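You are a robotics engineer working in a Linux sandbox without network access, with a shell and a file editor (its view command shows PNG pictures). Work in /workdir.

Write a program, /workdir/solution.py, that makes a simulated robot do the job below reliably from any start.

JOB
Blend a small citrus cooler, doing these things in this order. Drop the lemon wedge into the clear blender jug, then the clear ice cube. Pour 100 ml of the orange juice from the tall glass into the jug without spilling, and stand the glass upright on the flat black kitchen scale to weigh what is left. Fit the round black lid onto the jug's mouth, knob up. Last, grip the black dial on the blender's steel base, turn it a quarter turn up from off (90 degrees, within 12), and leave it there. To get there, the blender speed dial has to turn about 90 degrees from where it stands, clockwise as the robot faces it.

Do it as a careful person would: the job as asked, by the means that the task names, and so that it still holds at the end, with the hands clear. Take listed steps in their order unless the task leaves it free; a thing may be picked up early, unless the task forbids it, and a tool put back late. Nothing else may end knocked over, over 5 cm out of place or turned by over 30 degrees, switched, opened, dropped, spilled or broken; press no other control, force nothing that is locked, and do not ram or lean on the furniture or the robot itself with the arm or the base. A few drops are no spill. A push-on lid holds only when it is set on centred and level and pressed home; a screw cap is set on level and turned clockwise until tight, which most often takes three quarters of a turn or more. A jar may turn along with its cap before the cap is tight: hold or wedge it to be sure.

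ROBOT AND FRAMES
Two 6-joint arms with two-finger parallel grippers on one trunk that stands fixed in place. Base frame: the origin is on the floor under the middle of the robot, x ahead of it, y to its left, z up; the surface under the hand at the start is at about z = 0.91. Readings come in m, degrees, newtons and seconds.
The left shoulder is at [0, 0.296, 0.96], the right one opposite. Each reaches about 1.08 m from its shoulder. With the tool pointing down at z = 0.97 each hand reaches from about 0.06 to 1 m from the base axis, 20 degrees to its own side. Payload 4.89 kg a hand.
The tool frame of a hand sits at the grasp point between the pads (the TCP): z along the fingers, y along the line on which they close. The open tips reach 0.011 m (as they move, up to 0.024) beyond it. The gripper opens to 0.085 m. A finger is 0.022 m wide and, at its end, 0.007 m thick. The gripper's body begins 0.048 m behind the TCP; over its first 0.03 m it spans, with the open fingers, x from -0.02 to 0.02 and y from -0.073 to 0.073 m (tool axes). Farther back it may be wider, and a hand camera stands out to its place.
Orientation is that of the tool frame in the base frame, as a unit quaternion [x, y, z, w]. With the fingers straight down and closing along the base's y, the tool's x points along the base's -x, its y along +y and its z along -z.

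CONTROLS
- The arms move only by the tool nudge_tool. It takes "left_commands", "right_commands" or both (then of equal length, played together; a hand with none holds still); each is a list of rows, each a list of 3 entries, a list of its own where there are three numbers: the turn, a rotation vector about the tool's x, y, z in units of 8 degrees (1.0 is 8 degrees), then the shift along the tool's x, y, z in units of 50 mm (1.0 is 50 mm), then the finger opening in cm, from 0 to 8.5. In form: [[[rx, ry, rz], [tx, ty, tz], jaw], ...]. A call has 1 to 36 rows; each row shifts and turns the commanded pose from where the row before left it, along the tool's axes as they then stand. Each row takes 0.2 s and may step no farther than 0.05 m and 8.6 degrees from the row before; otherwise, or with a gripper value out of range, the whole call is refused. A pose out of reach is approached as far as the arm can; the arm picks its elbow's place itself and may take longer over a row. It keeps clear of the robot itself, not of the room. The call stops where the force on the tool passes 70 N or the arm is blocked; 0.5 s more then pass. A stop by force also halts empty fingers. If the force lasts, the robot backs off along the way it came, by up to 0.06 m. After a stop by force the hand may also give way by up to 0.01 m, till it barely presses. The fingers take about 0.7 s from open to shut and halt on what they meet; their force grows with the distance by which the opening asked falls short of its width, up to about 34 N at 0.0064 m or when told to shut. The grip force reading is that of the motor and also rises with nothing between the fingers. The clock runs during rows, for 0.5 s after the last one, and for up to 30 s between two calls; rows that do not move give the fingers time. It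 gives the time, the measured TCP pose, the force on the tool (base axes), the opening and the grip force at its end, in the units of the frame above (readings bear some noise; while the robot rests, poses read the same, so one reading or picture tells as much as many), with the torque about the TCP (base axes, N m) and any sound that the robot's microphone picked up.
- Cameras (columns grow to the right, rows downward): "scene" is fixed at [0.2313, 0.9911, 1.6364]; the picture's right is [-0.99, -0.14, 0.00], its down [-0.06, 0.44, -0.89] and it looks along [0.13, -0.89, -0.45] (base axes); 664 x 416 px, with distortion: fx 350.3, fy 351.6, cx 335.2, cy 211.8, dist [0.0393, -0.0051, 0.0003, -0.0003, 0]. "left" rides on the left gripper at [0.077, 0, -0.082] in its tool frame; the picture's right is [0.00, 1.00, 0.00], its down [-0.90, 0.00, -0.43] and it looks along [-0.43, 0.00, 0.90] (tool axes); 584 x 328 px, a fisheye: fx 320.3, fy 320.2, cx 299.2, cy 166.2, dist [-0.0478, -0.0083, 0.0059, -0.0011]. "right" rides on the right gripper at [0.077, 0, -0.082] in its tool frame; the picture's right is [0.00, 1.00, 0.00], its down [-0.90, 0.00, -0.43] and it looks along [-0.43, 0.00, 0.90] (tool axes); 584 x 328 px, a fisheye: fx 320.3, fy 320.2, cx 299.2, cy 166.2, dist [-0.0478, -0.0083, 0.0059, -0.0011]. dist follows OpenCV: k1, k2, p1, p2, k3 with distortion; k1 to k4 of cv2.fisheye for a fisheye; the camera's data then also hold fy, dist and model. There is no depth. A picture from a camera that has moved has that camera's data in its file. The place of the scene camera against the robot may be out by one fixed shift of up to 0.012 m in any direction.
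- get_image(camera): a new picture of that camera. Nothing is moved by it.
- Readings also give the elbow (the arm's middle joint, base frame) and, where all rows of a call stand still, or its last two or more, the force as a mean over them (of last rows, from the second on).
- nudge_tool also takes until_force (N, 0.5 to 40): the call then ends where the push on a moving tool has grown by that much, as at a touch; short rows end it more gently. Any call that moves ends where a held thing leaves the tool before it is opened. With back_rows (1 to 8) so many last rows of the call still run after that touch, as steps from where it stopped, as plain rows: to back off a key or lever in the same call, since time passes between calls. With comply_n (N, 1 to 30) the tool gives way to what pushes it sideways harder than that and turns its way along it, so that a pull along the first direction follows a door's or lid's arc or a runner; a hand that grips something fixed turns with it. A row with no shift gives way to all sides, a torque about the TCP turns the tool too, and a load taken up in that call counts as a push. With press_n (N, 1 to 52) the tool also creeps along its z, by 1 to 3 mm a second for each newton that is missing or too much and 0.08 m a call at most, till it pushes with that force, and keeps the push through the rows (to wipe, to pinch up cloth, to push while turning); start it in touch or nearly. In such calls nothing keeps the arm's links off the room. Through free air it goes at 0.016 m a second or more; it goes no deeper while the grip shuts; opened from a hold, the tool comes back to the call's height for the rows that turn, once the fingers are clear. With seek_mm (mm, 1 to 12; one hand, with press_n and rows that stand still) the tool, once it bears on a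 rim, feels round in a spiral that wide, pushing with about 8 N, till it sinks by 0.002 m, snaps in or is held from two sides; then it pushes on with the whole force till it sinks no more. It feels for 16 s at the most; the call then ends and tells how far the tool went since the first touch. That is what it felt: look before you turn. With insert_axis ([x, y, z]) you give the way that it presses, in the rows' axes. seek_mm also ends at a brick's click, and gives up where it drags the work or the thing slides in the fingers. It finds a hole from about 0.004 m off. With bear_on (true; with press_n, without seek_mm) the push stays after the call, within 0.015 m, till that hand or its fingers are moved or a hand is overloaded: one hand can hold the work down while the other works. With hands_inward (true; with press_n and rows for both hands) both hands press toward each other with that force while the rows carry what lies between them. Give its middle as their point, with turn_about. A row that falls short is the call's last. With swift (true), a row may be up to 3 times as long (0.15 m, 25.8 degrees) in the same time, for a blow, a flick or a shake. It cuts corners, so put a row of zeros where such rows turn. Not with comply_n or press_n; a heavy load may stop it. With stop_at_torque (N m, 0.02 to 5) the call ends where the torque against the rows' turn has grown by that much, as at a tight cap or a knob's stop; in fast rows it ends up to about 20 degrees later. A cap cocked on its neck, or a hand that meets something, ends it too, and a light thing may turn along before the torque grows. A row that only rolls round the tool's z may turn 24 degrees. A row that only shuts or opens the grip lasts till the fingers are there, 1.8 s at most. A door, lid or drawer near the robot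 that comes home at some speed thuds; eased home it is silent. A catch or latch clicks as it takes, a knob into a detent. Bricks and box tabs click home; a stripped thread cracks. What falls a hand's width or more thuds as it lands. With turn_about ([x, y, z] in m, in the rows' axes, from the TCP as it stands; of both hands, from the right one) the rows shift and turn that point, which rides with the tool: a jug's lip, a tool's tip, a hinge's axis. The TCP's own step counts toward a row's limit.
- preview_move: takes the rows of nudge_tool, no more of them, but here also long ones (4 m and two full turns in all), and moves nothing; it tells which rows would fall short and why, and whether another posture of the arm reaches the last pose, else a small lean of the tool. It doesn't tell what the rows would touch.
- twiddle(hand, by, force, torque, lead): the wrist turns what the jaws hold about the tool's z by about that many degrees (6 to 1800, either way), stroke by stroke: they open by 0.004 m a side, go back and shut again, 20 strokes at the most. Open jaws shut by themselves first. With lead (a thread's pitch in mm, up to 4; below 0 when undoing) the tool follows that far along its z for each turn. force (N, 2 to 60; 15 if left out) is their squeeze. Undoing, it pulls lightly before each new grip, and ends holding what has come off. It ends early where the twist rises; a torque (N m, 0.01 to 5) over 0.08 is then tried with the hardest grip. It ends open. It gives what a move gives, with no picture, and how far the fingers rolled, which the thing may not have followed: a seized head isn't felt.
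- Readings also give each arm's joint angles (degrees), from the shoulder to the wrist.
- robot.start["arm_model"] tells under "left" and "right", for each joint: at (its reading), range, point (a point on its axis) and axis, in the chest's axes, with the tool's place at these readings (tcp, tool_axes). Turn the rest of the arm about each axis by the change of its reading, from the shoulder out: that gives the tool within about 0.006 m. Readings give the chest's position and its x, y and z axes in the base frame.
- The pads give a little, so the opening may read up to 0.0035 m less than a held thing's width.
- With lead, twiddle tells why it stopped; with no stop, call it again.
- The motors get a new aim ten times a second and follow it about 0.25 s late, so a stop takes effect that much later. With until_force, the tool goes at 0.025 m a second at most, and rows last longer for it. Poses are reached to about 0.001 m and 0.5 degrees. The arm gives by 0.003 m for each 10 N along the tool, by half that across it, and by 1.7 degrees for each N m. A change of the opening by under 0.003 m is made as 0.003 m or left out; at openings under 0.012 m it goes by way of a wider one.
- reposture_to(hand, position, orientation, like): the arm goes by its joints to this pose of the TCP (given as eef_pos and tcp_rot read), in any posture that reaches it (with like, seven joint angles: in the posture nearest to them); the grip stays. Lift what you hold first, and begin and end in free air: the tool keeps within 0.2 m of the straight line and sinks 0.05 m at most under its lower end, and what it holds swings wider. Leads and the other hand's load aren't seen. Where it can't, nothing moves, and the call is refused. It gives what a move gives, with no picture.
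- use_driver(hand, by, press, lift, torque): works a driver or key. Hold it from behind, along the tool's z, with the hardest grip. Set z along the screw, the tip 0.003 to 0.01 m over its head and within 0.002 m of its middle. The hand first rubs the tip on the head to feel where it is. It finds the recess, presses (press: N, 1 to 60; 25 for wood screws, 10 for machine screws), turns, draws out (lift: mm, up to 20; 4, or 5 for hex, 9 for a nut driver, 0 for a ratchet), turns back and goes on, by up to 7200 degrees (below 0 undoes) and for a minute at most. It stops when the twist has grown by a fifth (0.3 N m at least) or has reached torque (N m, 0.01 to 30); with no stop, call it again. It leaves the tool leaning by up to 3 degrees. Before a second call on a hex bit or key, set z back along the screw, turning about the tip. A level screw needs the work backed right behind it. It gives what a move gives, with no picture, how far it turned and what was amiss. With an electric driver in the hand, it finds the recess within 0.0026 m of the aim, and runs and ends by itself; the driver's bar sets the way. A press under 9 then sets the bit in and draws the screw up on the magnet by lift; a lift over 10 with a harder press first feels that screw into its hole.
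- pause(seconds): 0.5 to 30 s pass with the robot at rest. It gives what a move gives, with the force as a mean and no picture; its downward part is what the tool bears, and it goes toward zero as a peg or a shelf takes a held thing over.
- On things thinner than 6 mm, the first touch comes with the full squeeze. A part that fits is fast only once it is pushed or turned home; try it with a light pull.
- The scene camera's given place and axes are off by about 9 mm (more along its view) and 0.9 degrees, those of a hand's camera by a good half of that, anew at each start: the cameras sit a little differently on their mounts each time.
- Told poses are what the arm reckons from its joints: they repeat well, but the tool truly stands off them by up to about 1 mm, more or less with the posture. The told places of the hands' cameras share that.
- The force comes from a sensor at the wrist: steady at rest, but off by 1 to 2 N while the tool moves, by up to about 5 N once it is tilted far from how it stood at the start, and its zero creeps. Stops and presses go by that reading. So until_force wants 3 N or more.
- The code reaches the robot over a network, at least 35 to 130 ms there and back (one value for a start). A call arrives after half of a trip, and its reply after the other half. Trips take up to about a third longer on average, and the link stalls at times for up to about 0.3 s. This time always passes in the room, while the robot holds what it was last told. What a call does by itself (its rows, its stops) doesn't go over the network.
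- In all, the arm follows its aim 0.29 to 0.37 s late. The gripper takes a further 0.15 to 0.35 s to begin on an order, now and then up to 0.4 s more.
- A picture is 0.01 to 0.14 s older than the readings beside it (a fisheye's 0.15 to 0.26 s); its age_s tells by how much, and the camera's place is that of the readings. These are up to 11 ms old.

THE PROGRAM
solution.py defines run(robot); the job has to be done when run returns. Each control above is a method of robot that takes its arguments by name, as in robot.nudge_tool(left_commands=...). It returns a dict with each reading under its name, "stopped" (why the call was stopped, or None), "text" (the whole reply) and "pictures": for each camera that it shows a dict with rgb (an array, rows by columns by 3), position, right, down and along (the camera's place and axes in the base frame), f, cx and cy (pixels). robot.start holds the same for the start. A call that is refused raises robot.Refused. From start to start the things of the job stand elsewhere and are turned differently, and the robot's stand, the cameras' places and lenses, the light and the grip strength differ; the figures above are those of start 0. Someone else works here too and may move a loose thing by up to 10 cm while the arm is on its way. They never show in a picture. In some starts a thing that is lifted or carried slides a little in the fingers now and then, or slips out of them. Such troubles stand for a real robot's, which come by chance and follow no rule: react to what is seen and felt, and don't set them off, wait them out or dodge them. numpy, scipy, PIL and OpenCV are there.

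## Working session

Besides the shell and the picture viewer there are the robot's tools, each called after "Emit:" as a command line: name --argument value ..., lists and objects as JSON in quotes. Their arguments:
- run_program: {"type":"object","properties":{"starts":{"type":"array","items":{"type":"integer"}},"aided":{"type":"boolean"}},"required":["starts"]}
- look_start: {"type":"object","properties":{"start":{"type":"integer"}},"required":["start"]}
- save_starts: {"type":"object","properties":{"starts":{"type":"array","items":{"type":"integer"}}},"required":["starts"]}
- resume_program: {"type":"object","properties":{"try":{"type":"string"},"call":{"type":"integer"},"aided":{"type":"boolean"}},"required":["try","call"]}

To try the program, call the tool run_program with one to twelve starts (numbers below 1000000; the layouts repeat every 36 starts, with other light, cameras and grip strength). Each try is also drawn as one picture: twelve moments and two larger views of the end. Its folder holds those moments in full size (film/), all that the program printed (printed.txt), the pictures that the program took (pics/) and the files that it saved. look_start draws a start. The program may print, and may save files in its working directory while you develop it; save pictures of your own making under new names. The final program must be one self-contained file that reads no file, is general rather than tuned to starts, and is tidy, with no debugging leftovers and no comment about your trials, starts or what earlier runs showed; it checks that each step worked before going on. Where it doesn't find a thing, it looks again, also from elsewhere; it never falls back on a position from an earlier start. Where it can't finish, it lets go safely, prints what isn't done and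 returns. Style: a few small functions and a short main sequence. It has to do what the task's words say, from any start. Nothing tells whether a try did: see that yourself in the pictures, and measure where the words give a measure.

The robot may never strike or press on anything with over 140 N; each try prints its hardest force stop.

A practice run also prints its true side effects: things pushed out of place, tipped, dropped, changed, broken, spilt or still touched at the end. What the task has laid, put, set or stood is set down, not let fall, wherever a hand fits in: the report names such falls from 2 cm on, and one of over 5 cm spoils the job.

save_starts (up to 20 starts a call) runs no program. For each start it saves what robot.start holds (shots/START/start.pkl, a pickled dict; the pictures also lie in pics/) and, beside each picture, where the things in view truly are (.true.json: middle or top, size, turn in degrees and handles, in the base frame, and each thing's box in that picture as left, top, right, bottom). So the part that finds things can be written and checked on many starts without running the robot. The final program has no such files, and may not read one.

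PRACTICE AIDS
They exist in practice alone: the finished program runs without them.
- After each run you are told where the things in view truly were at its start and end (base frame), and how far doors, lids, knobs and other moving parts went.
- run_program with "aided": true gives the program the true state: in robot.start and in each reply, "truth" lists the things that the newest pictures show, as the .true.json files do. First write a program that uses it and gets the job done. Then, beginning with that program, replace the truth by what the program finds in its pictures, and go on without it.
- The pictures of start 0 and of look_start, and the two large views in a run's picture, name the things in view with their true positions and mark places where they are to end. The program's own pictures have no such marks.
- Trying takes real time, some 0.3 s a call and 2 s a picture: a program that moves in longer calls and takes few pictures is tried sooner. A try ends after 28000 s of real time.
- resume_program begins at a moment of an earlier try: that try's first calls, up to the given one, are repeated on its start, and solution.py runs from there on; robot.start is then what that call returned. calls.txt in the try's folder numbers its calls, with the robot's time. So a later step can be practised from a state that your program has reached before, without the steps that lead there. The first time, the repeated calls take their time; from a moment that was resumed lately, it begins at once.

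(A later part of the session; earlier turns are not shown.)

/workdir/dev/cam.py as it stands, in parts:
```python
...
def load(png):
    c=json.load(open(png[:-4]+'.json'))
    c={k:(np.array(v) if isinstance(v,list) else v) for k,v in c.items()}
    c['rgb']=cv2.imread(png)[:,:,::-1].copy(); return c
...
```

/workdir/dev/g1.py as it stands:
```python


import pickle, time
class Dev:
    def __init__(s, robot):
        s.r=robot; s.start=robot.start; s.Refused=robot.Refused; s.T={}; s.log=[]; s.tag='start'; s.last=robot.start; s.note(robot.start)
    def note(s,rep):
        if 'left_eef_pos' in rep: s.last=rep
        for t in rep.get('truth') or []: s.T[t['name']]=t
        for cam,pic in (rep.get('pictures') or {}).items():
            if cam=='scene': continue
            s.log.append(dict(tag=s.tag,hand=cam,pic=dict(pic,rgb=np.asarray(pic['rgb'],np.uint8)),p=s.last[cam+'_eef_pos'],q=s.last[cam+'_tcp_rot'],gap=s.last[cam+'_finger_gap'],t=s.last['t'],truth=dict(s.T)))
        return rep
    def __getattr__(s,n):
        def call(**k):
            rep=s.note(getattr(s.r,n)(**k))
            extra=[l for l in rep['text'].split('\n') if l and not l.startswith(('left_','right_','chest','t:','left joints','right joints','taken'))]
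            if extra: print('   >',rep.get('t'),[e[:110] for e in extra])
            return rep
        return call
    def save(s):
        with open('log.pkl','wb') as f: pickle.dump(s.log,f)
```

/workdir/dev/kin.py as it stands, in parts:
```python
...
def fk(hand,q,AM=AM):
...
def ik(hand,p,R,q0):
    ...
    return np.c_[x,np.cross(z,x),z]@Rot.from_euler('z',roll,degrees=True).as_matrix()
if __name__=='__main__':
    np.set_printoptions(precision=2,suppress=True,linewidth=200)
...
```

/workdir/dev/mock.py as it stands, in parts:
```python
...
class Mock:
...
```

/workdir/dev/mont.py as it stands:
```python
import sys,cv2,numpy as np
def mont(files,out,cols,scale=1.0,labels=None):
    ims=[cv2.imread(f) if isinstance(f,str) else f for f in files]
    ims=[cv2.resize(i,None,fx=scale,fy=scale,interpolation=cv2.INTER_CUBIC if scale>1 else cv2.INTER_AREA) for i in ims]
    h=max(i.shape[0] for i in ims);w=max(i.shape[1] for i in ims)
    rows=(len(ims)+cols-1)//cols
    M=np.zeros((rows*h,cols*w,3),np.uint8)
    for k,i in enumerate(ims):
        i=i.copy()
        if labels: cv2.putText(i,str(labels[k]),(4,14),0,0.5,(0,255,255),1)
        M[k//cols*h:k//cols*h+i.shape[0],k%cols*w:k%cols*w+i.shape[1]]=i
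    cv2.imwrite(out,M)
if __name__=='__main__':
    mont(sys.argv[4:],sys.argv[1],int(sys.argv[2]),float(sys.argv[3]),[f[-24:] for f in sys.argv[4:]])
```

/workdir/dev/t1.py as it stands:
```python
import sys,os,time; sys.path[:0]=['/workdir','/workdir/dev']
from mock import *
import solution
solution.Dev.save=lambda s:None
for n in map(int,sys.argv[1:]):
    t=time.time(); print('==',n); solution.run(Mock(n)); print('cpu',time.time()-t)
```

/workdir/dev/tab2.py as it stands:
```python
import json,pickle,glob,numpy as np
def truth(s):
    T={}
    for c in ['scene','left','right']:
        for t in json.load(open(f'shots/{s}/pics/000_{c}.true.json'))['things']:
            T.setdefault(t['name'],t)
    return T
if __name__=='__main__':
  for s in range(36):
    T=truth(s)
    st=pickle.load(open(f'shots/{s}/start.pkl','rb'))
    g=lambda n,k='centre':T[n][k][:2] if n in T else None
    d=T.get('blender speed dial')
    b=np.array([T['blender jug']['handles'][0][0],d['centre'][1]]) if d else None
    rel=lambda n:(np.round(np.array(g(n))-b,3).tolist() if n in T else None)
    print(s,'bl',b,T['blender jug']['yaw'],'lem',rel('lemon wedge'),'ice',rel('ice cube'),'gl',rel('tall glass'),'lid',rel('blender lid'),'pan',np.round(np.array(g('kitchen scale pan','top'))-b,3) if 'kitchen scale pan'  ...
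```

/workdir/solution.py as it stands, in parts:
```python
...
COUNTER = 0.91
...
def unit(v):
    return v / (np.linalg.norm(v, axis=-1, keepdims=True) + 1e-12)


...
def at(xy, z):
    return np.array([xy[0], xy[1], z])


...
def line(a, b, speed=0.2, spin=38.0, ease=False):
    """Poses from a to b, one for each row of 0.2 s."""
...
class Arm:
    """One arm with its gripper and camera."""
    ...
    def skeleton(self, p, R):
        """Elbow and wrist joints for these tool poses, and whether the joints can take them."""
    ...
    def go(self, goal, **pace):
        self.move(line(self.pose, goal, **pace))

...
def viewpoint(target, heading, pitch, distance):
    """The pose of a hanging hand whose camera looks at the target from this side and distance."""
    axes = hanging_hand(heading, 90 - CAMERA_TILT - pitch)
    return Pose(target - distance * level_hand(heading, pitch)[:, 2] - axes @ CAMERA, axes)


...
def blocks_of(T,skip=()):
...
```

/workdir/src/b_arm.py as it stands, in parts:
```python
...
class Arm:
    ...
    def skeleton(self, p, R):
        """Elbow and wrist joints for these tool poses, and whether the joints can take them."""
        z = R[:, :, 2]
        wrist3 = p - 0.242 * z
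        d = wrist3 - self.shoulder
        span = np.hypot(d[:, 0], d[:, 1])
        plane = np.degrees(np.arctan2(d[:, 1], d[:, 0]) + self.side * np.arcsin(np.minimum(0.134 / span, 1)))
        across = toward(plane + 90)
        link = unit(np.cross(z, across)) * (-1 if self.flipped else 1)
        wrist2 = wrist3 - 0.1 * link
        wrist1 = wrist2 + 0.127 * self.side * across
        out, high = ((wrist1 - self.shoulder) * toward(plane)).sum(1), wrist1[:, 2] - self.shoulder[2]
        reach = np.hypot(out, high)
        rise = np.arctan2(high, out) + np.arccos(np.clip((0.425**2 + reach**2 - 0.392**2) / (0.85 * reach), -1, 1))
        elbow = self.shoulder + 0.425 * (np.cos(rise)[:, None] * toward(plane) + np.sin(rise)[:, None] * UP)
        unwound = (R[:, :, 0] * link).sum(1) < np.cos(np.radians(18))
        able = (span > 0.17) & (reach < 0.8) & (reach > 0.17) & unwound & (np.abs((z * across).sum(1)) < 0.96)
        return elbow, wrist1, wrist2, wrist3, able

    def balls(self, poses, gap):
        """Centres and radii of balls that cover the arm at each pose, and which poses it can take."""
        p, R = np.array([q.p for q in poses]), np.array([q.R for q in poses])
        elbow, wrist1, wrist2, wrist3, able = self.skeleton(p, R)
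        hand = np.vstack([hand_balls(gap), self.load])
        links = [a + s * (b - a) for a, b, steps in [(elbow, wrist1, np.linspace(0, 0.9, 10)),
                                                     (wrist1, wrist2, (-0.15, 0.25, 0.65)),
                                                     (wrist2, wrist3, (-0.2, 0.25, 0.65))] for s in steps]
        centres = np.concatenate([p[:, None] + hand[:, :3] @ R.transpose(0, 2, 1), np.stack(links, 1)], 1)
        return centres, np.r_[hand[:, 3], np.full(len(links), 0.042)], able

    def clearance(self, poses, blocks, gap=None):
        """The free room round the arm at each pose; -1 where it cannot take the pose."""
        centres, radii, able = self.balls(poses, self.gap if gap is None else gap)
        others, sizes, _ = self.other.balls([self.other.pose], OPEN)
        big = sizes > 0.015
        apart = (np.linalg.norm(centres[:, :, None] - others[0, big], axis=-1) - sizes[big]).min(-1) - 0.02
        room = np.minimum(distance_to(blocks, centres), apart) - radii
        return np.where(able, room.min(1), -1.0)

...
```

Emit:
run_program --starts '[13,19,27,22]' --aided true

```text
start 13: the program ran to its end; ended at 6 s after 5 calls; force stops 0; side effects: none; picture: runs/008_start13/film.png
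truly, at the start (base frame, m): lemon wedge middle [0.604, -0.015, 0.918]; blender jug middle [0.55, 0.095, 1.163], turned -90.0 degrees; ice cube middle [0.551, 0.315, 0.922], turned -149.0 degrees; tall glass middle [0.49, -0.05, 0.985], turned -90.0 degrees; kitchen scale pan top [0.546, -0.2, 0.928], turned -90.0 degrees; blender lid middle [0.373, 0.356, 0.929], turned -7.0 degrees; blender speed dial middle [0.457, 0.12, 0.995], turned to 0.0 degrees (shut 0.0, open 120.0)
truly, at the end (base frame, m): lemon wedge middle [0.604, -0.015, 0.918]; blender jug middle [0.55, 0.095, 1.163], turned -90.0 degrees; ice cube middle [0.551, 0.315, 0.922], turned -149.0 degrees; tall glass middle [0.49, -0.05, 0.985], turned -90.0 degrees; kitchen scale pan top [0.546, -0.2, 0.928], turned -90.0 degrees; blender lid middle [0.373, 0.356, 0.929], turned -7.0 degrees; blender speed dial middle [0.457, 0.12, 0.995], turned to 0.0 degrees (shut 0.0, open 120.0); enamel mug middle [0.4, 0.635, 0.95], turned -90.0 degrees; kettle switch middle [0.571, 0.483, 0.948], turned to 0.0 degrees (shut 0.0, open 14.0); kettle lid middle [0.669, 0.535, 1.125], turned to -0.0 degrees (shut 0.0, open 82.0); blender drive middle [0.55, 0.12, 1.056], turned to 0.0 degrees (shut 0.0, open 180.0); kettle middle [0.668, 0.507, 1.024], turned -90.0 degrees; blender middle [0.55, 0.12, 0.985], turned -90.0 degrees; top sink unit drawer middle [0.555, 0.503, 0.787], slid to 0.0 (shut 0.0, open 0.475); kettle base middle [0.668, 0.538, 0.921], turned -90.0 degrees
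truly, parts that move: blender speed dial turns from 0 (shut) to 120 (open) degrees: 0 at the start, 0 to 0 on the way, 0 at the end; blender drive turns from 0 (shut) to 180 (open) degrees: 0 at the start, 0 to 0 on the way, 0 at the end; kettle lid turns from 0 (shut) to 82 (open) degrees: -0 at the start, -0 to -0 on the way, -0 at the end; kettle switch turns from 0 (shut) to 14 (open) degrees: 0 at the start, 0 to 0 on the way, 0 at the end; top sink unit drawer slides from 0 (shut) to 475 (open) mm: 0 at the start, 0 to 0 on the way, 0 at the end
   > 5.9 ["left hand out of reach, approached as far as the arm can: row 7 (row 7: the arm would meet the robot's body; s"]
TROUBLE the left hand did not get where it was sent (None)

start 19: the program ran to its end; ended at 130 s after 91 calls; force stops 0; side effects: none; picture: runs/008_start19/film.png
truly, at the start (base frame, m): lemon wedge middle [0.436, 0.034, 0.918]; blender jug middle [0.6, 0.045, 1.163], turned -90.0 degrees; ice cube middle [0.624, 0.183, 0.922], turned -174.0 degrees; tall glass middle [0.569, -0.106, 0.985], turned -99.0 degrees; kitchen scale pan top [0.596, -0.25, 0.928], turned -90.0 degrees; blender lid middle [0.485, 0.327, 0.929], turned 7.0 degrees; blender speed dial middle [0.507, 0.07, 0.995], turned to 0.0 degrees (shut 0.0, open 120.0); kitchen scale tare button middle [0.492, -0.305, 0.929], slid to -0.0 (shut 0.0, open 0.002); kitchen scale middle [0.578, -0.25, 0.919], turned -90.0 degrees
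truly, at the end (base frame, m): lemon wedge middle [0.586, 0.098, 1.095]; blender jug middle [0.6, 0.045, 1.163], turned -90.0 degrees; ice cube middle [0.635, 0.071, 1.099], turned 11.0 degrees; tall glass middle [0.569, -0.106, 0.985], turned -99.0 degrees; kitchen scale pan top [0.596, -0.25, 0.928], turned -90.0 degrees; blender lid middle [0.599, 0.07, 1.272], turned -5.0 degrees; blender speed dial middle [0.507, 0.07, 0.995], turned to 0.0 degrees (shut 0.0, open 120.0); blender middle [0.6, 0.07, 0.985], turned -90.0 degrees; kitchen scale middle [0.578, -0.25, 0.919], turned -90.0 degrees; kitchen scale tare button middle [0.492, -0.305, 0.929], slid to -0.0 (shut 0.0, open 0.002); kettle switch middle [0.621, 0.433, 0.948], turned to 0.0 degrees (shut 0.0, open 14.0); blender cord middle [0.83, -0.03, 0.949]
truly, parts that move: blender speed dial turns from 0 (shut) to 120 (open) degrees: 0 at the start, 0 to 0 on the way, 0 at the end; kitchen scale tare button slides from 0 (shut) to 2 (open) mm: -0 at the start, -0 to -0 on the way, -0 at the end; kettle switch turns from 0 (shut) to 14 (open) degrees: 0 at the start, 0 to 0 on the way, 0 at the end; kettle lid turns from 0 (shut) to 82 (open) degrees: -0 at the start, -0 to -0 on the way, -0 at the end; top sink unit drawer slides from 0 (shut) to 475 (open) mm: 0 at the start, 0 to 0 on the way, 0 at the end; second sink unit drawer slides from 0 (shut) to 475 (open) mm: 0 at the start, 0 to 0 on the way, 0 at the end; blender drive turns from 0 (shut) to 180 (open) degrees: 0 at the start, 0 to 0 on the way, -0 at the end
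search 0.27 -10 50 0.33
search 0.16 -40 50 0.33
search 0.04 -15 50 0.33
search -0.06 0 50 0.33
search -0.18 -15 50 0.33
   view (-15, 58, 0.2) 0.65
   view (30, 58, 0.2) 0.8
lemon wedge right clear 0.028 0.056 [0.436 0.034 0.935] [ 0.  0. -1.] [-0.91 -0.42 -0.  ] 24.0
   hit False gap 0.0203 [0.4359 0.0336 0.9358] [0.2, 0.3, 1.4]
   lifted 0.0203
   over the jug 0.0203
   > 42.2 ['heard: thud']
   after [0.59, 0.082, 1.099] 47.7
   view (-75, 58, 0.2) 0.81
   view (-30, 45, 0.25) 0.88
ice cube left clear 0.017 0.056 [0.625 0.188 0.938] [-0.04 -0.4  -0.91] [ 0.1   0.91 -0.41] 55.0
   hit False gap 0.0249 [0.625  0.1874 0.9372] [0.0, -0.6, -0.2]
   lifted 0.0249
   over the jug 0.0249
   > 75.0 ['heard: thud']
   after [0.635, 0.071, 1.099] 80.9
glass 0 [-1.     0.016  0.025  0.029  0.022  0.011  0.    -0.036 -0.042]
   view (-15, 45, 0.21) 0.75
lid -15 [0.073 0.072 0.083 0.089 0.096 0.106 0.114 0.124 0.12 ]
   view (-15, 58, 0.22) 0.69
   gap 0.0511
   > 118.6 ['stopped in row 1 (left hand): the force on the tool changed by as much as was asked; the commanded pose now li']
   touch True [-0.0005  0.0002  0.0049]
   lid {'name': 'blender lid', 'centre': [0.599, 0.07, 1.272], 'size': [0.148, 0.144, 0.039], 'yaw': -5.0, 'tilt': 0, 'foot_top_z': [1.253, 1.292], 'handles': [[0.599, 0.07, 1.286]]}
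end 129.5

start 27: the program ran to its end; ended at 125 s after 91 calls; force stops 0; side effects: none; picture: runs/008_start27/film.png
truly, at the start (base frame, m): lemon wedge middle [0.406, 0.007, 0.918]; blender jug middle [0.6, 0.045, 1.163], turned -90.0 degrees; ice cube middle [0.486, 0.001, 0.922], turned -175.0 degrees; tall glass middle [0.456, -0.085, 0.985], turned 56.0 degrees; kitchen scale pan top [0.596, -0.25, 0.928], turned -90.0 degrees; blender lid middle [0.458, 0.32, 0.929], turned -21.0 degrees; blender speed dial middle [0.507, 0.07, 0.995], turned to 0.0 degrees (shut 0.0, open 120.0); kitchen scale tare button middle [0.492, -0.305, 0.929], slid to -0.0 (shut 0.0, open 0.002); kitchen scale middle [0.578, -0.25, 0.919], turned -90.0 degrees
truly, at the end (base frame, m): lemon wedge middle [0.575, 0.051, 1.099]; blender jug middle [0.6, 0.045, 1.163], turned -90.0 degrees; ice cube middle [0.612, 0.102, 1.099], turned -111.0 degrees; tall glass middle [0.456, -0.085, 0.985], turned 56.0 degrees; kitchen scale pan top [0.596, -0.25, 0.928], turned -90.0 degrees; blender lid middle [0.6, 0.07, 1.272], turned -27.0 degrees; blender speed dial middle [0.507, 0.07, 0.995], turned to 0.0 degrees (shut 0.0, open 120.0); blender middle [0.6, 0.07, 0.985], turned -90.0 degrees; kitchen scale middle [0.578, -0.25, 0.919], turned -90.0 degrees; kitchen scale tare button middle [0.492, -0.305, 0.929], slid to -0.0 (shut 0.0, open 0.002); kettle switch middle [0.621, 0.433, 0.948], turned to 0.0 degrees (shut 0.0, open 14.0); blender cord middle [0.83, -0.03, 0.949]
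truly, parts that move: blender speed dial turns from 0 (shut) to 120 (open) degrees: 0 at the start, 0 to 0 on the way, 0 at the end; kitchen scale tare button slides from 0 (shut) to 2 (open) mm: -0 at the start, -0 to -0 on the way, -0 at the end; kettle switch turns from 0 (shut) to 14 (open) degrees: 0 at the start, 0 to 0 on the way, 0 at the end; kettle lid turns from 0 (shut) to 82 (open) degrees: -0 at the start, -0 to -0 on the way, -0 at the end; top sink unit drawer slides from 0 (shut) to 475 (open) mm: 0 at the start, 0 to 0 on the way, 0 at the end; second sink unit drawer slides from 0 (shut) to 475 (open) mm: 0 at the start, 0 to 0 on the way, 0 at the end; blender drive turns from 0 (shut) to 180 (open) degrees: 0 at the start, 0 to 0 on the way, 0 at the end
search 0.27 -10 50 0.33
search 0.16 -40 50 0.33
search 0.04 -15 50 0.33
search -0.06 0 50 0.33
search -0.18 -15 50 0.33
   view (-15, 58, 0.2) 0.65
   view (-60, 58, 0.2) 0.76
lemon wedge right clear 0.024 0.056 [0.399 0.005 0.937] [ 0.55  0.2  -0.81] [-0.76 -0.27 -0.59] 23.8
   hit False gap 0.0192 [0.3995 0.0047 0.9366] [-0.7, 0.2, 1.3]
   lifted 0.0188
   over the jug 0.0188
   > 41.3 ['heard: thud']
   after [0.576, 0.05, 1.099] 46.8
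   view (-30, 58, 0.25) 0.81
   view (15, 58, 0.32) 1.11
ice cube left clear 0.008 0.044 [0.479 0.004 0.94 ] [ 0.55 -0.24 -0.8 ] [-0.8   0.1  -0.59] 53.3
   hit False gap 0.0248 [0.4788 0.0039 0.9399] [-0.2, -0.6, 1.3]
   lifted 0.0248
   over the jug 0.0248
   > 72.3 ['heard: thud']
   after [0.612, 0.102, 1.099] 77.9
glass 0 [-1.    -1.     0.05   0.048  0.048  0.042  0.037  0.031  0.004]
   view (-15, 45, 0.21) 0.75
lid -15 [0.076 0.08  0.094 0.115 0.123 0.131 0.134 0.134 0.128]
   view (-15, 58, 0.22) 0.69
   gap 0.0516
   > 114.5 ['stopped in row 1 (left hand): the force on the tool changed by as much as was asked; the commanded pose now li']
   touch True [-0.0007  0.0004  0.0013]
   lid {'name': 'blender lid', 'centre': [0.6, 0.07, 1.272], 'size': [0.148, 0.144, 0.039], 'yaw': -27.0, 'tilt': 0, 'foot_top_z': [1.253, 1.292], 'handles': [[0.6, 0.07, 1.286]]}
end 124.6

start 22: the program ran to its end; ended at 125 s after 91 calls; force stops 0; side effects: none; picture: runs/008_start22/film.png
truly, at the start (base frame, m): lemon wedge middle [0.452, -0.135, 0.918]; blender jug middle [0.6, -0.005, 1.163], turned -90.0 degrees; ice cube middle [0.396, 0.251, 0.922], turned 175.0 degrees; tall glass middle [0.561, -0.15, 0.985], turned -2.0 degrees; kitchen scale pan top [0.596, -0.3, 0.928], turned -90.0 degrees; blender lid middle [0.507, 0.193, 0.929], turned -3.0 degrees; blender speed dial middle [0.507, 0.02, 0.995], turned to 0.0 degrees (shut 0.0, open 120.0)
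truly, at the end (base frame, m): lemon wedge middle [0.57, 0.021, 1.095]; blender jug middle [0.6, -0.005, 1.163], turned -90.0 degrees; ice cube middle [0.622, -0.006, 1.098], turned -48.0 degrees; tall glass middle [0.561, -0.15, 0.985], turned -2.0 degrees; kitchen scale pan top [0.596, -0.3, 0.928], turned -90.0 degrees; blender lid middle [0.6, 0.02, 1.272], turned 2.0 degrees; blender speed dial middle [0.507, 0.02, 0.995], turned to 0.0 degrees (shut 0.0, open 120.0); blender middle [0.6, 0.02, 0.985], turned -90.0 degrees; kitchen scale middle [0.578, -0.3, 0.919], turned -90.0 degrees; kitchen scale tare button middle [0.492, -0.355, 0.929], slid to -0.0 (shut 0.0, open 0.002); kettle switch middle [0.621, 0.383, 0.948], turned to 0.0 degrees (shut 0.0, open 14.0); blender cord middle [0.83, -0.08, 0.949]
truly, parts that move: blender speed dial turns from 0 (shut) to 120 (open) degrees: 0 at the start, 0 to 0 on the way, 0 at the end; kettle switch turns from 0 (shut) to 14 (open) degrees: 0 at the start, 0 to 0 on the way, 0 at the end; kettle lid turns from 0 (shut) to 82 (open) degrees: -0 at the start, -0 to -0 on the way, -0 at the end; blender drive turns from 0 (shut) to 180 (open) degrees: 0 at the start, 0 to 0 on the way, 0 at the end; top sink unit drawer slides from 0 (shut) to 475 (open) mm: 0 at the start, 0 to 0 on the way, 0 at the end; kitchen scale tare button slides from 0 (shut) to 2 (open) mm: -0 at the start, -0 to -0 on the way, -0 at the end; bottle cooler door turns from 0 (shut) to 112 (open) degrees: 0 at the start, 0 to 0 on the way, 0 at the end; second sink unit drawer slides from 0 (shut) to 475 (open) mm: 0 at the start, 0 to 0 on the way, 0 at the end
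search 0.27 -10 50 0.33
search 0.16 -40 50 0.33
search 0.04 -15 50 0.33
search -0.06 0 50 0.33
search -0.18 -15 50 0.33
   view (-15, 58, 0.2) 0.65
   view (-60, 58, 0.2) 0.76
lemon wedge right clear 0.034 0.056 [ 0.452 -0.135  0.935] [ 0.  0. -1.] [-1.   -0.01 -0.  ] 23.2
   hit False gap 0.0205 [ 0.4525 -0.1349  0.9363] [0.2, -0.3, 2.3]
   lifted 0.0201
   over the jug 0.0201
   > 41.5 ['heard: thud']
   after [0.57, 0.021, 1.095] 46.8
   view (-15, 58, 0.2) 0.65
   view (-60, 58, 0.2) 0.76
ice cube left clear 0.03 0.056 [0.396 0.251 0.935] [ 0. -0. -1.] [-1.    0.09 -0.  ] 52.4
   hit False gap 0.0247 [0.3955 0.2509 0.9355] [-0.1, -0.3, 0.0]
   lifted 0.0247
   over the jug 0.0247
   > 71.3 ['heard: thud']
   after [0.622, -0.006, 1.098] 77.2
glass 0 [-1.     0.015  0.023  0.03   0.027  0.015  0.008 -0.018 -1.   ]
   view (-30, 45, 0.21) 0.75
lid -30 [0.079 0.089 0.096 0.087 0.076 0.067 0.054 0.043 0.036]
   view (-30, 58, 0.22) 0.69
   gap 0.0521
   > 114.2 ['stopped in row 1 (left hand): the force on the tool changed by as much as was asked; the commanded pose now li']
   touch True [-0.0002  0.0002  0.0011]
   lid {'name': 'blender lid', 'centre': [0.6, 0.02, 1.272], 'size': [0.148, 0.144, 0.039], 'yaw': 2.0, 'tilt': 0, 'foot_top_z': [1.253, 1.292], 'handles': [[0.6, 0.02, 1.286]]}
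end 124.5
```

```bash
cd /workdir; ls -la --time-style=full-iso runs/008_start*/{solution.py,printed.txt,film.png,log.pkl} 2>/dev/null; cat runs/008_start13/calls.txt | cut -c1-600; python3 -c "
import pickle
for s in range(36):
    st=pickle.load(open(f'shots/{s}/start.pkl','rb')); print(s,st['left_eef_pos'],st['left_tcp_rot'],st['left_joint angles'],st['right_eef_pos'],st['right_tcp_rot'],st['right_joint angles'])
"
```

```text
-rw-r--r-- 1 agent agent   968843 1970-01-01 00:00:00.000000000 +0000 runs/008_start13/film.png
-rw-r--r-- 1 agent agent  2305514 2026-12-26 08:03:01.543990753 +0000 runs/008_start13/log.pkl
-rw-r--r-- 1 agent agent      183 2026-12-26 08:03:01.540858521 +0000 runs/008_start13/printed.txt
-rw-r--r-- 1 agent agent    25156 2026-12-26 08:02:46.831019190 +0000 runs/008_start13/solution.py
-rw-r--r-- 1 agent agent  1397643 1970-01-01 00:00:00.000000000 +0000 runs/008_start19/film.png
-rw-r--r-- 1 agent agent 19628935 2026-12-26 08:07:22.712265368 +0000 runs/008_start19/log.pkl
-rw-r--r-- 1 agent agent     1322 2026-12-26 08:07:22.704265368 +0000 runs/008_start19/printed.txt
-rw-r--r-- 1 agent agent    25156 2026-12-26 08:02:46.800228718 +0000 runs/008_start19/solution.py
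-rw-r--r-- 1 agent agent  1400212 1970-01-01 00:00:00.000000000 +0000 runs/008_start22/film.png
-rw-r--r-- 1 agent agent 19627177 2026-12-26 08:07:16.604265111 +0000 runs/008_start22/log.pkl
-rw-r--r-- 1 agent agent     1319 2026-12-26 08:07:16.596265110 +0000 runs/008_start22/printed.txt
-rw-r--r-- 1 agent agent    25156 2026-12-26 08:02:47.513643098 +0000 runs/008_start22/solution.py
-rw-r--r-- 1 agent agent  1381177 1970-01-01 00:00:00.000000000 +0000 runs/008_start27/film.png
-rw-r--r-- 1 agent agent 19623102 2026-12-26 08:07:05.016264622 +0000 runs/008_start27/log.pkl
-rw-r--r-- 1 agent agent     1328 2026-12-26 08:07:05.008264622 +0000 runs/008_start27/printed.txt
-rw-r--r-- 1 agent agent    25156 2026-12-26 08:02:47.832793566 +0000 runs/008_start27/solution.py
1 1.9 s nudge_tool
2 3.6 s nudge_tool
3 3.7 s get_image
4 3.8 s get_image
5 5.9 s nudge_tool
0 [0.3684, 0.1215, 1.4747] [0.0, 1.0, -0.001, 0.001] [25.8, 21.0, 0.0, 2.4, 23.4, 90.0, 25.8] [0.347, -0.1733, 1.4758] [0.0, 1.0, 0.0, 0.0] [20.0, 7.0, 0.0, 24.0, 31.0, 90.0, 19.9]
1 [0.36, 0.1449, 1.4756] [0.0, 1.0, 0.0, 0.0] [23.3, 12.9, 0.0, 15.9, 28.9, 90.0, 23.3] [0.3552, -0.1568, 1.4758] [0.001, 1.0, 0.0, 0.0] [21.9, 10.3, 0.0, 19.7, 30.0, 90.0, 22.0]
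2 [0.3619, 0.14, 1.4756] [0.0, 1.0, 0.0, 0.0] [23.9, 14.4, 0.0, 13.6, 28.0, 90.0, 23.9] [0.3832, -0.2821, 1.2296] [0.0, 1.0, 0.0, 0.001] [0.7, -20.7, 0.0, 93.8, 73.1, 90.0, 0.8]
3 [0.3525, 0.1616, 1.4754] [0.001, 1.0, 0.001, 0.001] [21.4, 9.2, 0.0, 21.1, 30.4, 90.1, 21.3] [0.3573, -0.1537, 1.4754] [0.001, 1.0, 0.0, 0.0] [22.3, 11.1, 0.0, 18.7, 29.8, 90.0, 22.4]
4 [0.3258, 0.2106, 1.4755] [0.0, 1.0, 0.0, 0.0] [14.9, 0.5, 0.0, 31.5, 31.9, 90.0, 14.9] [0.3833, -0.2821, 1.2297] [0.0, 1.0, 0.0, 0.0] [0.7, -20.7, 0.0, 93.8, 73.1, 90.0, 0.7]
5 [0.3606, 0.1433, 1.4755] [0.0, 1.0, 0.0, 0.0] [23.5, 13.4, 0.0, 15.2, 28.6, 90.0, 23.5] [0.3488, -0.1717, 1.4752] [0.001, 1.0, -0.001, 0.0] [20.1, 7.4, 0.0, 23.6, 31.0, 90.1, 20.2]
6 [0.3681, 0.1215, 1.4753] [0.001, 1.0, -0.001, 0.001] [25.9, 21.0, 0.0, 2.3, 23.4, 90.0, 25.8] [0.3534, -0.1605, 1.4757] [0.0, 1.0, 0.0, 0.0] [21.5, 9.6, 0.0, 20.7, 30.3, 90.0, 21.5]
7 [0.3611, 0.1413, 1.4761] [0.0, 1.0, 0.0, 0.001] [23.7, 13.9, 0.0, 14.3, 28.3, 90.0, 23.8] [0.352, -0.1622, 1.4755] [-0.002, 1.0, 0.0, -0.001] [21.3, 9.2, 0.0, 21.3, 30.4, 90.0, 21.1]
8 [0.3361, 0.1936, 1.4756] [0.0, 1.0, 0.0, 0.0] [17.3, 3.3, 0.0, 28.4, 31.7, 90.0, 17.3] [0.3733, -0.2021, 1.2294] [0.0, 1.0, 0.0, 0.0] [14.3, -16.5, 0.0, 91.1, 74.6, 90.0, 14.3]
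9 [0.3495, 0.1679, 1.4757] [0.001, 1.0, 0.0, 0.001] [20.6, 8.0, 0.0, 22.8, 30.8, 90.1, 20.6] [0.3643, -0.1339, 1.4755] [0.001, 1.0, 0.0, 0.0] [24.5, 16.1, 0.0, 11.0, 27.1, 90.0, 24.6]
10 [0.3521, 0.1622, 1.4759] [0.0, 1.0, 0.0, 0.001] [21.3, 9.2, 0.0, 21.1, 30.3, 90.0, 21.3] [0.3595, -0.1465, 1.4757] [0.0, 1.0, 0.0, 0.0] [23.1, 12.6, 0.0, 16.3, 29.0, 90.0, 23.1]
11 [0.3433, 0.1815, 1.4762] [0.0, 1.0, 0.001, 0.001] [19.0, 5.7, 0.0, 25.5, 31.3, 90.1, 18.9] [0.3833, -0.2819, 1.2299] [0.0, 1.0, 0.0, 0.0] [0.7, -20.7, 0.0, 93.7, 73.1, 90.0, 0.7]
12 [0.3536, 0.1597, 1.476] [0.0, 1.0, 0.0, 0.0] [21.6, 9.8, 0.0, 20.3, 30.1, 90.0, 21.6] [0.3688, -0.1202, 1.4749] [0.0, 1.0, 0.001, 0.002] [26.0, 21.1, 0.0, 2.3, 23.5, 90.0, 26.0]
13 [0.3229, 0.2164, 1.4763] [0.002, 1.0, 0.0, 0.002] [14.0, -0.5, 0.0, 32.3, 32.0, 90.0, 13.9] [0.3834, -0.2819, 1.4758] [0.0, 0.969, 0.0, 0.247] [1.1, -20.6, 0.0, 64.5, 72.5, 90.5, 0.9]
14 [0.3472, 0.1735, 1.4759] [0.0, 1.0, 0.0, 0.0] [19.9, 7.0, 0.0, 24.0, 31.0, 90.0, 19.9] [0.3835, -0.282, 1.2297] [0.0, 1.0, 0.0, 0.001] [0.7, -20.7, 0.0, 93.8, 73.2, 90.0, 0.7]
15 [0.3598, 0.1458, 1.4756] [0.0, 1.0, 0.0, 0.0] [23.2, 12.8, 0.0, 16.1, 28.9, 90.0, 23.2] [0.3619, -0.1402, 1.4755] [0.0, 1.0, 0.0, 0.0] [23.8, 14.2, 0.0, 14.0, 28.2, 90.0, 23.8]
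16 [0.3455, 0.1772, 1.4752] [-0.001, 1.0, 0.0, -0.001] [19.4, 6.3, 0.0, 24.9, 31.1, 90.0, 19.5] [0.3668, -0.126, 1.4757] [0.0, 1.0, 0.0, 0.0] [25.4, 19.2, 0.0, 5.4, 24.6, 90.0, 25.4]
17 [0.3537, 0.1594, 1.476] [0.0, 1.0, 0.0, 0.0] [21.6, 9.7, 0.0, 20.4, 30.2, 90.0, 21.6] [0.3536, -0.1595, 1.4757] [0.0, 1.0, 0.0, 0.0] [21.6, 9.7, 0.0, 20.5, 30.2, 90.0, 21.6]
18 [0.5126, 0.282, 1.2297] [0.0, 1.0, 0.0, 0.001] [0.5, -3.8, 0.0, 80.9, 77.1, 90.0, 0.5] [0.3633, -0.1362, 1.4753] [0.0, 1.0, 0.0, 0.0] [24.3, 15.3, 0.0, 12.2, 27.5, 90.0, 24.3]
19 [0.324, 0.2143, 1.4758] [0.0, 1.0, -0.001, 0.0] [14.2, -0.1, 0.0, 32.0, 31.9, 89.9, 14.2] [0.3834, -0.2818, 1.23] [0.0, 1.0, 0.0, 0.001] [0.7, -20.7, 0.0, 93.8, 73.2, 90.0, 0.8]
20 [0.3271, 0.2093, 1.476] [0.0, 1.0, 0.0, 0.0] [15.1, 0.8, 0.0, 31.1, 31.9, 90.0, 15.1] [0.3838, -0.282, 1.2296] [0.0, 1.0, 0.0, 0.0] [0.7, -20.6, 0.0, 93.8, 73.2, 90.0, 0.7]
21 [0.3488, 0.1701, 1.4757] [0.0, 1.0, 0.0, 0.0] [20.3, 7.7, 0.0, 23.2, 30.9, 90.0, 20.4] [0.383, -0.2818, 1.2297] [0.0, 1.0, 0.0, 0.001] [0.7, -20.8, 0.0, 93.8, 73.2, 90.0, 0.7]
22 [0.3536, 0.1598, 1.4756] [0.0, 1.0, 0.0, 0.0] [21.6, 9.7, 0.0, 20.6, 30.2, 90.0, 21.6] [0.3613, -0.1416, 1.4756] [0.0, 1.0, 0.0, 0.0] [23.7, 13.8, 0.0, 14.6, 28.4, 90.0, 23.7]
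23 [0.3635, 0.1359, 1.4761] [0.0, 1.0, 0.0, 0.0] [24.3, 15.4, 0.0, 12.0, 27.4, 90.0, 24.3] [0.3839, -0.2816, 1.2298] [0.0, 1.0, 0.0, 0.001] [0.8, -20.6, 0.0, 93.7, 73.2, 90.0, 0.7]
24 [0.3482, 0.173, 1.476] [-0.002, 1.0, 0.0, 0.001] [19.9, 7.2, 0.0, 23.7, 31.0, 90.0, 20.1] [0.5126, -0.2817, 1.2292] [0.0, 1.0, 0.0, 0.0] [0.5, -3.8, 0.0, 80.9, 77.1, 90.0, 0.5]
25 [0.3382, 0.189, 1.476] [0.001, 1.0, -0.001, 0.0] [17.9, 4.1, 0.0, 27.4, 31.6, 90.0, 17.8] [0.3658, -0.1305, 1.4756] [0.0, 1.0, 0.0, 0.0] [24.9, 17.2, 0.0, 9.0, 26.2, 90.0, 24.9]
26 [0.326, 0.2106, 1.476] [0.0, 1.0, 0.0, 0.0] [14.9, 0.5, 0.0, 31.3, 31.9, 90.0, 14.9] [0.3679, -0.1224, 1.4752] [0.0, 1.0, 0.0, 0.001] [25.8, 20.9, 0.0, 2.3, 23.3, 90.0, 25.7]
27 [0.3568, 0.1523, 1.4757] [0.0, 1.0, 0.0, 0.0] [22.5, 11.2, 0.0, 18.3, 29.6, 90.0, 22.5] [0.3836, -0.2822, 1.2305] [0.0, 1.0, -0.001, 0.0] [0.7, -20.6, 0.0, 93.6, 73.0, 90.1, 0.7]
28 [0.3575, 0.1511, 1.4756] [0.0, 1.0, 0.0, 0.0] [22.6, 11.5, 0.0, 18.0, 29.5, 90.0, 22.6] [0.3628, -0.1379, 1.4754] [0.0, 1.0, 0.0, 0.0] [24.1, 14.8, 0.0, 13.0, 27.8, 90.0, 24.1]
29 [0.3626, 0.1375, 1.4757] [0.0, 1.0, 0.0, 0.0] [24.1, 14.9, 0.0, 12.9, 27.7, 90.0, 24.2] [0.3603, -0.1445, 1.4755] [0.0, 1.0, 0.0, 0.0] [23.3, 13.1, 0.0, 15.7, 28.8, 90.0, 23.3]
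30 [0.345, 0.176, 1.4755] [0.0, 1.0, -0.001, -0.001] [19.5, 6.4, 0.0, 24.9, 31.2, 89.8, 19.6] [0.3615, -0.1406, 1.4754] [0.001, 1.0, 0.0, 0.0] [23.8, 14.1, 0.0, 14.0, 28.1, 90.0, 23.9]
31 [0.339, 0.1886, 1.4757] [0.002, 1.0, 0.0, 0.001] [18.0, 4.2, 0.0, 27.5, 31.7, 90.0, 17.8] [0.3835, -0.2817, 1.2288] [0.0, 1.0, 0.001, 0.0] [0.7, -20.7, 0.0, 93.8, 73.1, 89.9, 0.7]
32 [0.3284, 0.2071, 1.4753] [0.001, 1.0, 0.0, -0.001] [15.4, 1.1, 0.0, 30.9, 31.9, 90.0, 15.3] [0.3839, -0.2821, 1.2295] [0.0, 1.0, -0.001, 0.001] [0.7, -20.6, 0.0, 93.8, 73.2, 90.1, 0.7]
33 [0.3489, 0.1683, 1.4759] [0.0, 1.0, 0.0, 0.0] [20.6, 7.9, 0.0, 22.9, 30.8, 90.0, 20.5] [0.373, -0.2019, 1.2297] [0.0, 1.0, 0.0, 0.0] [14.3, -16.5, 0.0, 91.1, 74.6, 90.0, 14.3]
34 [0.3469, 0.1739, 1.4757] [0.0, 1.0, 0.0, -0.001] [19.8, 6.9, 0.0, 24.1, 31.0, 90.0, 19.8] [0.3673, -0.1254, 1.4758] [0.0, 1.0, 0.0, 0.001] [25.4, 19.6, 0.0, 4.7, 24.3, 90.0, 25.5]
35 [0.3605, 0.1423, 1.4756] [0.0, 1.0, 0.0, 0.0] [23.6, 13.5, 0.0, 15.0, 28.5, 90.0, 23.6] [0.5124, -0.2822, 1.2294] [0.0, 1.0, 0.0, 0.0] [0.5, -3.8, 0.0, 81.0, 77.1, 90.0, 0.5]
```

View /workdir/runs/008_start27/film.png

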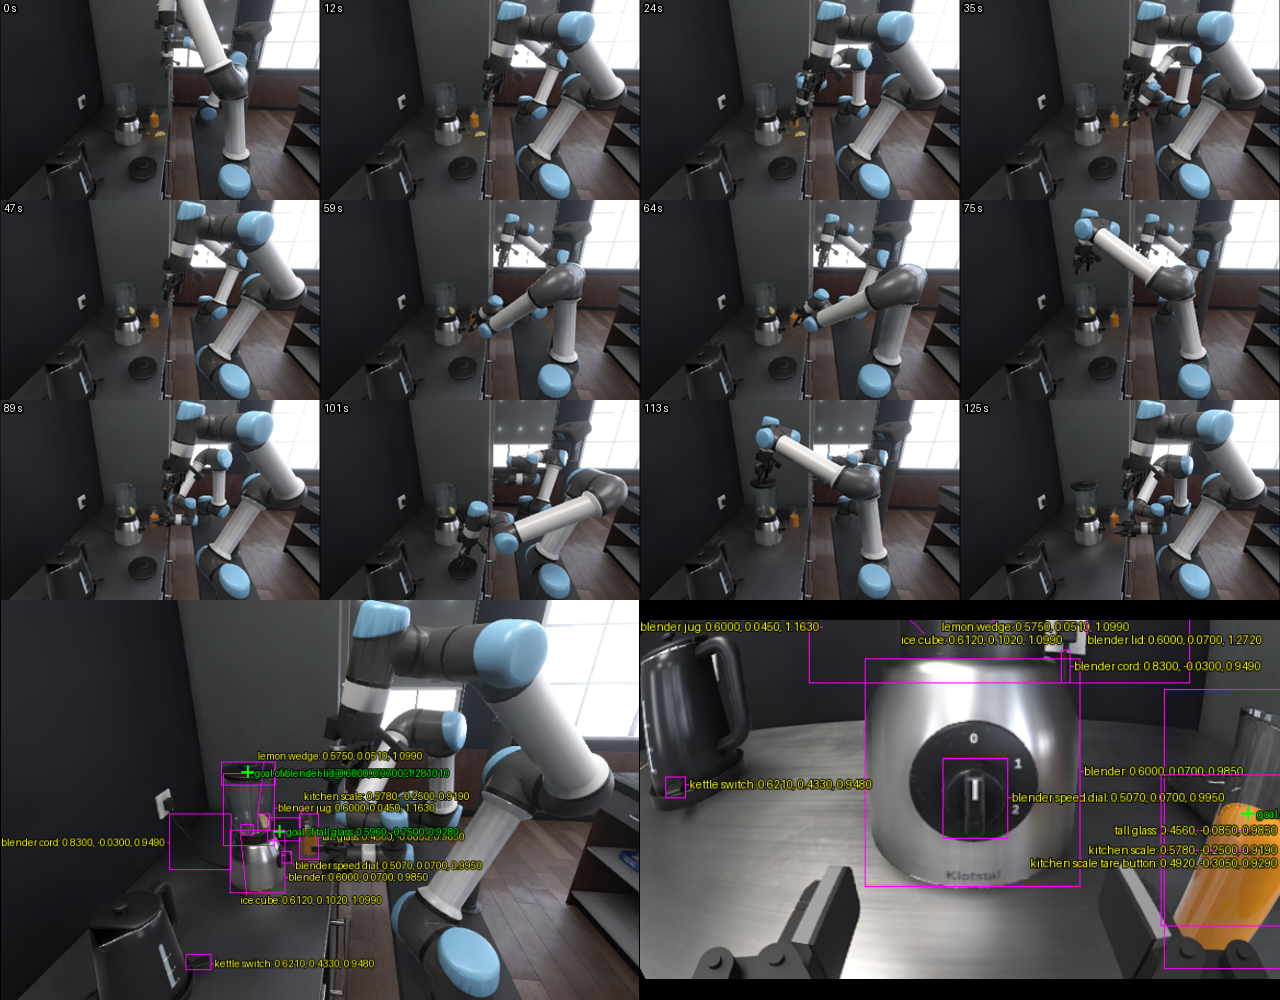

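```bash
cd /workdir && cat > dev/t2.py <<'EOF'
import sys,os,time; sys.path[:0]=['/workdir','/workdir/dev']
from mock import *
from solution import *
np.set_printoptions(precision=3,suppress=True,linewidth=200)
for n in (13,19,22):
    m=Mock(n); L,Rr=Arm(m,'left'),Arm(m,'right'); L.other,Rr.other=Rr,L
    L.go(L.home); Rr.go(Rr.home)
    B,bl=blocks_of(m.T)
    g=viewpoint(at(B+[-0.12,0.27],COUNTER),-10,50,0.33)
    for q in line(L.pose,g)[-3:]:
        j,e=ik('left',q.p,q.R,m.st['left_joint angles']); P=fk('left',j)[2]
        el,w1,w2,w3,able=L.skeleton(q.p[None],q.R[None]); ac=unit(w1-w2)
        print(n,q.p,j,'elbow',el[0],'upper end',(el-0.138*ac)[0],'w1',w1[0],'w2',w2[0])
print(m.start['arm_model']['left'])
print(m.start['text'])
EOF
python3 dev/t2.py; python3 dev/mont.py dev/v.png 1 1 runs/008_start13/film/*.png 2>/dev/null; ls runs/008_start13/film runs/008_start27/pics | head -70
```

```text
13 [0.316 0.396 1.17 ] [-39.092 -47.635   0.    115.997  76.744  79.013 -52.584] elbow [-0.184  0.222  1.246] upper end [-0.097  0.115  1.246] w1 [0.103 0.446 1.391] w2 [0.183 0.348 1.391]
13 [0.315 0.403 1.137] [-41.392 -50.001   0.    121.684  80.235  78.691 -52.697] elbow [-0.185  0.205  1.233] upper end [-0.093  0.101  1.233] w1 [0.1   0.446 1.356] w2 [0.183 0.35  1.356]
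13 [0.315 0.41  1.103] [-43.686 -52.173   0.    127.215  83.751  78.361 -52.802] elbow [-0.183  0.188  1.221] upper end [-0.088  0.089  1.221] w1 [0.096 0.445 1.322] w2 [0.183 0.353 1.322]
19 [0.352 0.36  1.17 ] [-22.931 -40.594   0.    115.278  85.782  81.765 -36.429] elbow [-0.195  0.313  1.283] upper end [-0.141  0.185  1.283] w1 [0.156 0.453 1.386] w2 [0.206 0.336 1.386]
19 [0.358 0.36  1.137] [-22.015 -40.909   0.    120.683  91.576  82.147 -33.355] elbow [-0.198  0.316  1.281] upper end [-0.147  0.188  1.281] w1 [0.162 0.454 1.351] w2 [0.21  0.336 1.351]
19 [0.365 0.36  1.103] [-21.114 -40.703   0.    125.852  97.635  82.566 -30.306] elbow [-0.199  0.321  1.282] upper end [-0.149  0.192  1.282] w1 [0.168 0.454 1.315] w2 [0.214 0.336 1.315]
22 [0.352 0.325 1.17 ] [-13.44  -39.015   0.    115.139  88.41   83.692 -27.06 ] elbow [-0.2    0.358  1.29 ] upper end [-0.168  0.224  1.29 ] w1 [0.172 0.439 1.384] w2 [0.201 0.316 1.384]
22 [0.358 0.317 1.137] [-10.897 -38.747   0.    120.363  94.69   84.548 -22.425] elbow [-0.201  0.37   1.291] upper end [-0.175  0.234  1.291] w1 [0.181 0.436 1.349] w2 [0.205 0.311 1.349]
22 [0.365 0.31  1.103] [ -8.461 -37.852   0.    125.285 101.219  85.452 -17.917] elbow [-0.198  0.382  1.296] upper end [-0.178  0.245  1.296] w1 [0.19  0.432 1.313] w2 [0.209 0.307 1.313]
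{'at': [21.57, 9.67, 0.0, 20.56, 30.24, 90.01, 21.57], 'range': [[-170.0, 170.0], [-95.0, 112.0], [0.0, 0.0], [2.0, 164.0], [-66.0, 273.0], [-170.0, 170.0], [-175.0, 175.0]], 'point': [[0.06, 0.42, 0.0], [0.0093, 0.2917, 0.0], [0.0093, 0.2917, 0.0], [0.1238, 0.3872, 0.419], [0.3074, 0.3147, 0.7576], [0.2607, 0.1966, 0.7576], [0.3537, 0.1598, 0.6576]], 'axis': [[0.0, 0.0, -1.0], [0.3677, 0.93, 0.0], [0.0, 0.0, 0.0], [0.3677, 0.93, 0.0], [-0.3677, -0.93, 0.0], [0.93, -0.3677, 0.0001], [-0.0002, -0.0001, 1.0]], 'slides': [False, False, False, False, False, False, False], 'tcp': [0.3538, 0.1598, 0.5156], 'tool_axes': [[-1.0, 0.0, -0.0002], [0.0, 1.0, 0.0001], [0.0002, 0.0001, -1.0]]}
t: 0.0
left_eef_pos: [0.3536, 0.1598, 1.4756]
left_tcp_rot: [0.0, 1.0, 0.0, 0.0]
left_wrist_force: [0.0, 0.0, 0.0]
left_ft_torque: [0.0, 0.0, 0.0]
left_finger_gap: 0.0851
left_grasp_force: 0.1
left_joint angles: [21.6, 9.7, 0.0, 20.6, 30.2, 90.0, 21.6]
left_elbow: [0.124, 0.387, 1.3791]
right_eef_pos: [0.3613, -0.1416, 1.4756]
right_tcp_rot: [0.0, 1.0, 0.0, 0.0]
right_wrist_force: [0.0, 0.0, 0.0]
right_ft_torque: [0.0, 0.0, 0.0]
right_finger_gap: 0.0851
right_grasp_force: 0.1
right_joint angles: [23.7, 13.8, 0.0, 14.6, 28.4, 90.0, 23.7]
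right_elbow: [0.1499, -0.3728, 1.3732]
chest position: [0.0, -0.0, 0.96]
chest axes: [[1.0, 0.0, 0.0], [0.0, 1.0, 0.0], [0.0, 0.0, 1.0]]
runs/008_start13/film:
00_0s.png
01_0s.png
02_0s.png
03_6s.png
04_6s.png
05_6s.png
06_6s.png
07_6s.png
08_6s.png
09_6s.png
10_6s.png
11_6s.png

runs/008_start27/pics:
000_left.json
000_left.png
000_right.json
000_right.png
000_scene.json
000_scene.png
003_right.json
003_right.png
004_left.json
004_left.png
007_left.json
007_left.png
009_left.json
009_left.png
011_left.json
011_left.png
015_right.json
015_right.png
017_right.json
017_right.png
021_right.json
021_right.png
024_right.json
024_right.png
027_right.json
027_right.png
036_right.json
036_right.png
040_right.json
040_right.png
044_right.json
044_right.png
046_left.json
046_left.png
049_left.json
049_left.png
052_left.json
052_left.png
062_left.json
062_left.png
065_left.json
065_left.png
069_left.json
069_left.png
070_right.json
070_right.png
071_left.json
071_left.png
075_right.json
075_right.png
077_right.json
077_right.png
080_right.json
080_right.png
085_left.json
```

```bash
cd /workdir && python3 - <<'EOF'
s=open('src/b_arm.py').read()
s=s.replace("        return elbow, wrist1, wrist2, wrist3, able","        return elbow - 0.138 * self.side * across, elbow, wrist1, wrist2, wrist3, able")
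s=s.replace("        elbow, wrist1, wrist2, wrist3, able = self.skeleton(p, R)","        housing, elbow, wrist1, wrist2, wrist3, able = self.skeleton(p, R)")
a=s.index("        links = [a + s * (b - a)"); b=s.index("    def clearance(")
s=s[:a]+'''        links = [(a + s * (b - a), radius) for a, b, steps, radius in [
            (housing, self.shoulder + housing - elbow, (0, 0.2, 0.4), 0.066),
            (elbow, wrist1, np.linspace(0, 0.9, 10), 0.042),
            (wrist1, wrist2, (-0.15, 0.25, 0.65), 0.042),
            (wrist2, wrist3, (-0.2, 0.25, 0.65), 0.042)] for s in steps]
        centres, radii = zip(*links)
        centres = np.concatenate([p[:, None] + hand[:, :3] @ R.transpose(0, 2, 1), np.stack(centres, 1)], 1)
        return centres, np.r_[hand[:, 3], radii], able

'''+s[b:]
open('src/b_arm.py','w').write(s)
EOF
cat > dev/show.py <<'EOF'
"montage of a log: python3 dev/show.py out.png run cols scale [tags or indices]"
import sys,pickle,cv2,numpy as np
def tile(ims,cols,scale=1.0,labels=None):
    out=[]
    for k,im in enumerate(ims):
        im=cv2.resize(np.ascontiguousarray(im),None,fx=scale,fy=scale,interpolation=cv2.INTER_AREA if scale<1 else cv2.INTER_CUBIC)
        if labels: cv2.putText(im,labels[k],(4,14),0,0.45,(0,255,255),1,cv2.LINE_AA)
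        out.append(im)
    h=max(i.shape[0] for i in out); w=max(i.shape[1] for i in out)
    out=[cv2.copyMakeBorder(i,0,h-i.shape[0]+2,0,w-i.shape[1]+2,cv2.BORDER_CONSTANT) for i in out]
    while len(out)%cols: out.append(0*out[0])
    return np.vstack([np.hstack(out[i:i+cols]) for i in range(0,len(out),cols)])
if __name__=='__main__':
    ims=[];lab=[]
    for run in sys.argv[2].split(','):
        log=pickle.load(open(f'runs/{run}/log.pkl','rb')); sel=sys.argv[5:]
        for i,e in enumerate(log):
            if not sel or e['tag'] in sel or str(i) in sel: ims.append(e['pic']['rgb'][:,:,::-1]); lab.append(f"{run[-7:]} {i} {e['tag']} {e['hand']}")
    cv2.imwrite(sys.argv[1],tile(ims,int(sys.argv[3]),float(sys.argv[4]),lab))
EOF
cat src/a_head.py src/b_arm.py src/c_view.py dev/g1.py dev/g2.py > solution.py; python3 dev/show.py dev/v.png 008_start27 3 1 $(seq 0 17);  python3 dev/show.py dev/v2.png 008_start27 3 1 $(seq 18 35); time python3 dev/t1.py 13 8 20 2>&1 | grep -E "==|TROU|LIM|search|cpu|no view"
```

```text
== 13
search 0.27 -10 58 0.33
search 0.16 -40 50 0.33
search 0.04 -15 50 0.33
search -0.06 0 50 0.33
search -0.18 -15 50 0.33
cpu 8.632278203964233
== 8
search 0.27 -10 50 0.33
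search 0.16 -40 50 0.33
search 0.04 -15 50 0.33
search -0.06 0 50 0.33
search -0.18 -15 50 0.33
cpu 4.4899396896362305
== 20
search 0.27 -10 50 0.33
search 0.16 -40 50 0.33
search 0.04 -15 50 0.33
search -0.06 0 50 0.33
search -0.18 -15 50 0.33
cpu 4.449650287628174
real	0m17.958s
user	0m17.116s
sys	0m0.871s
```

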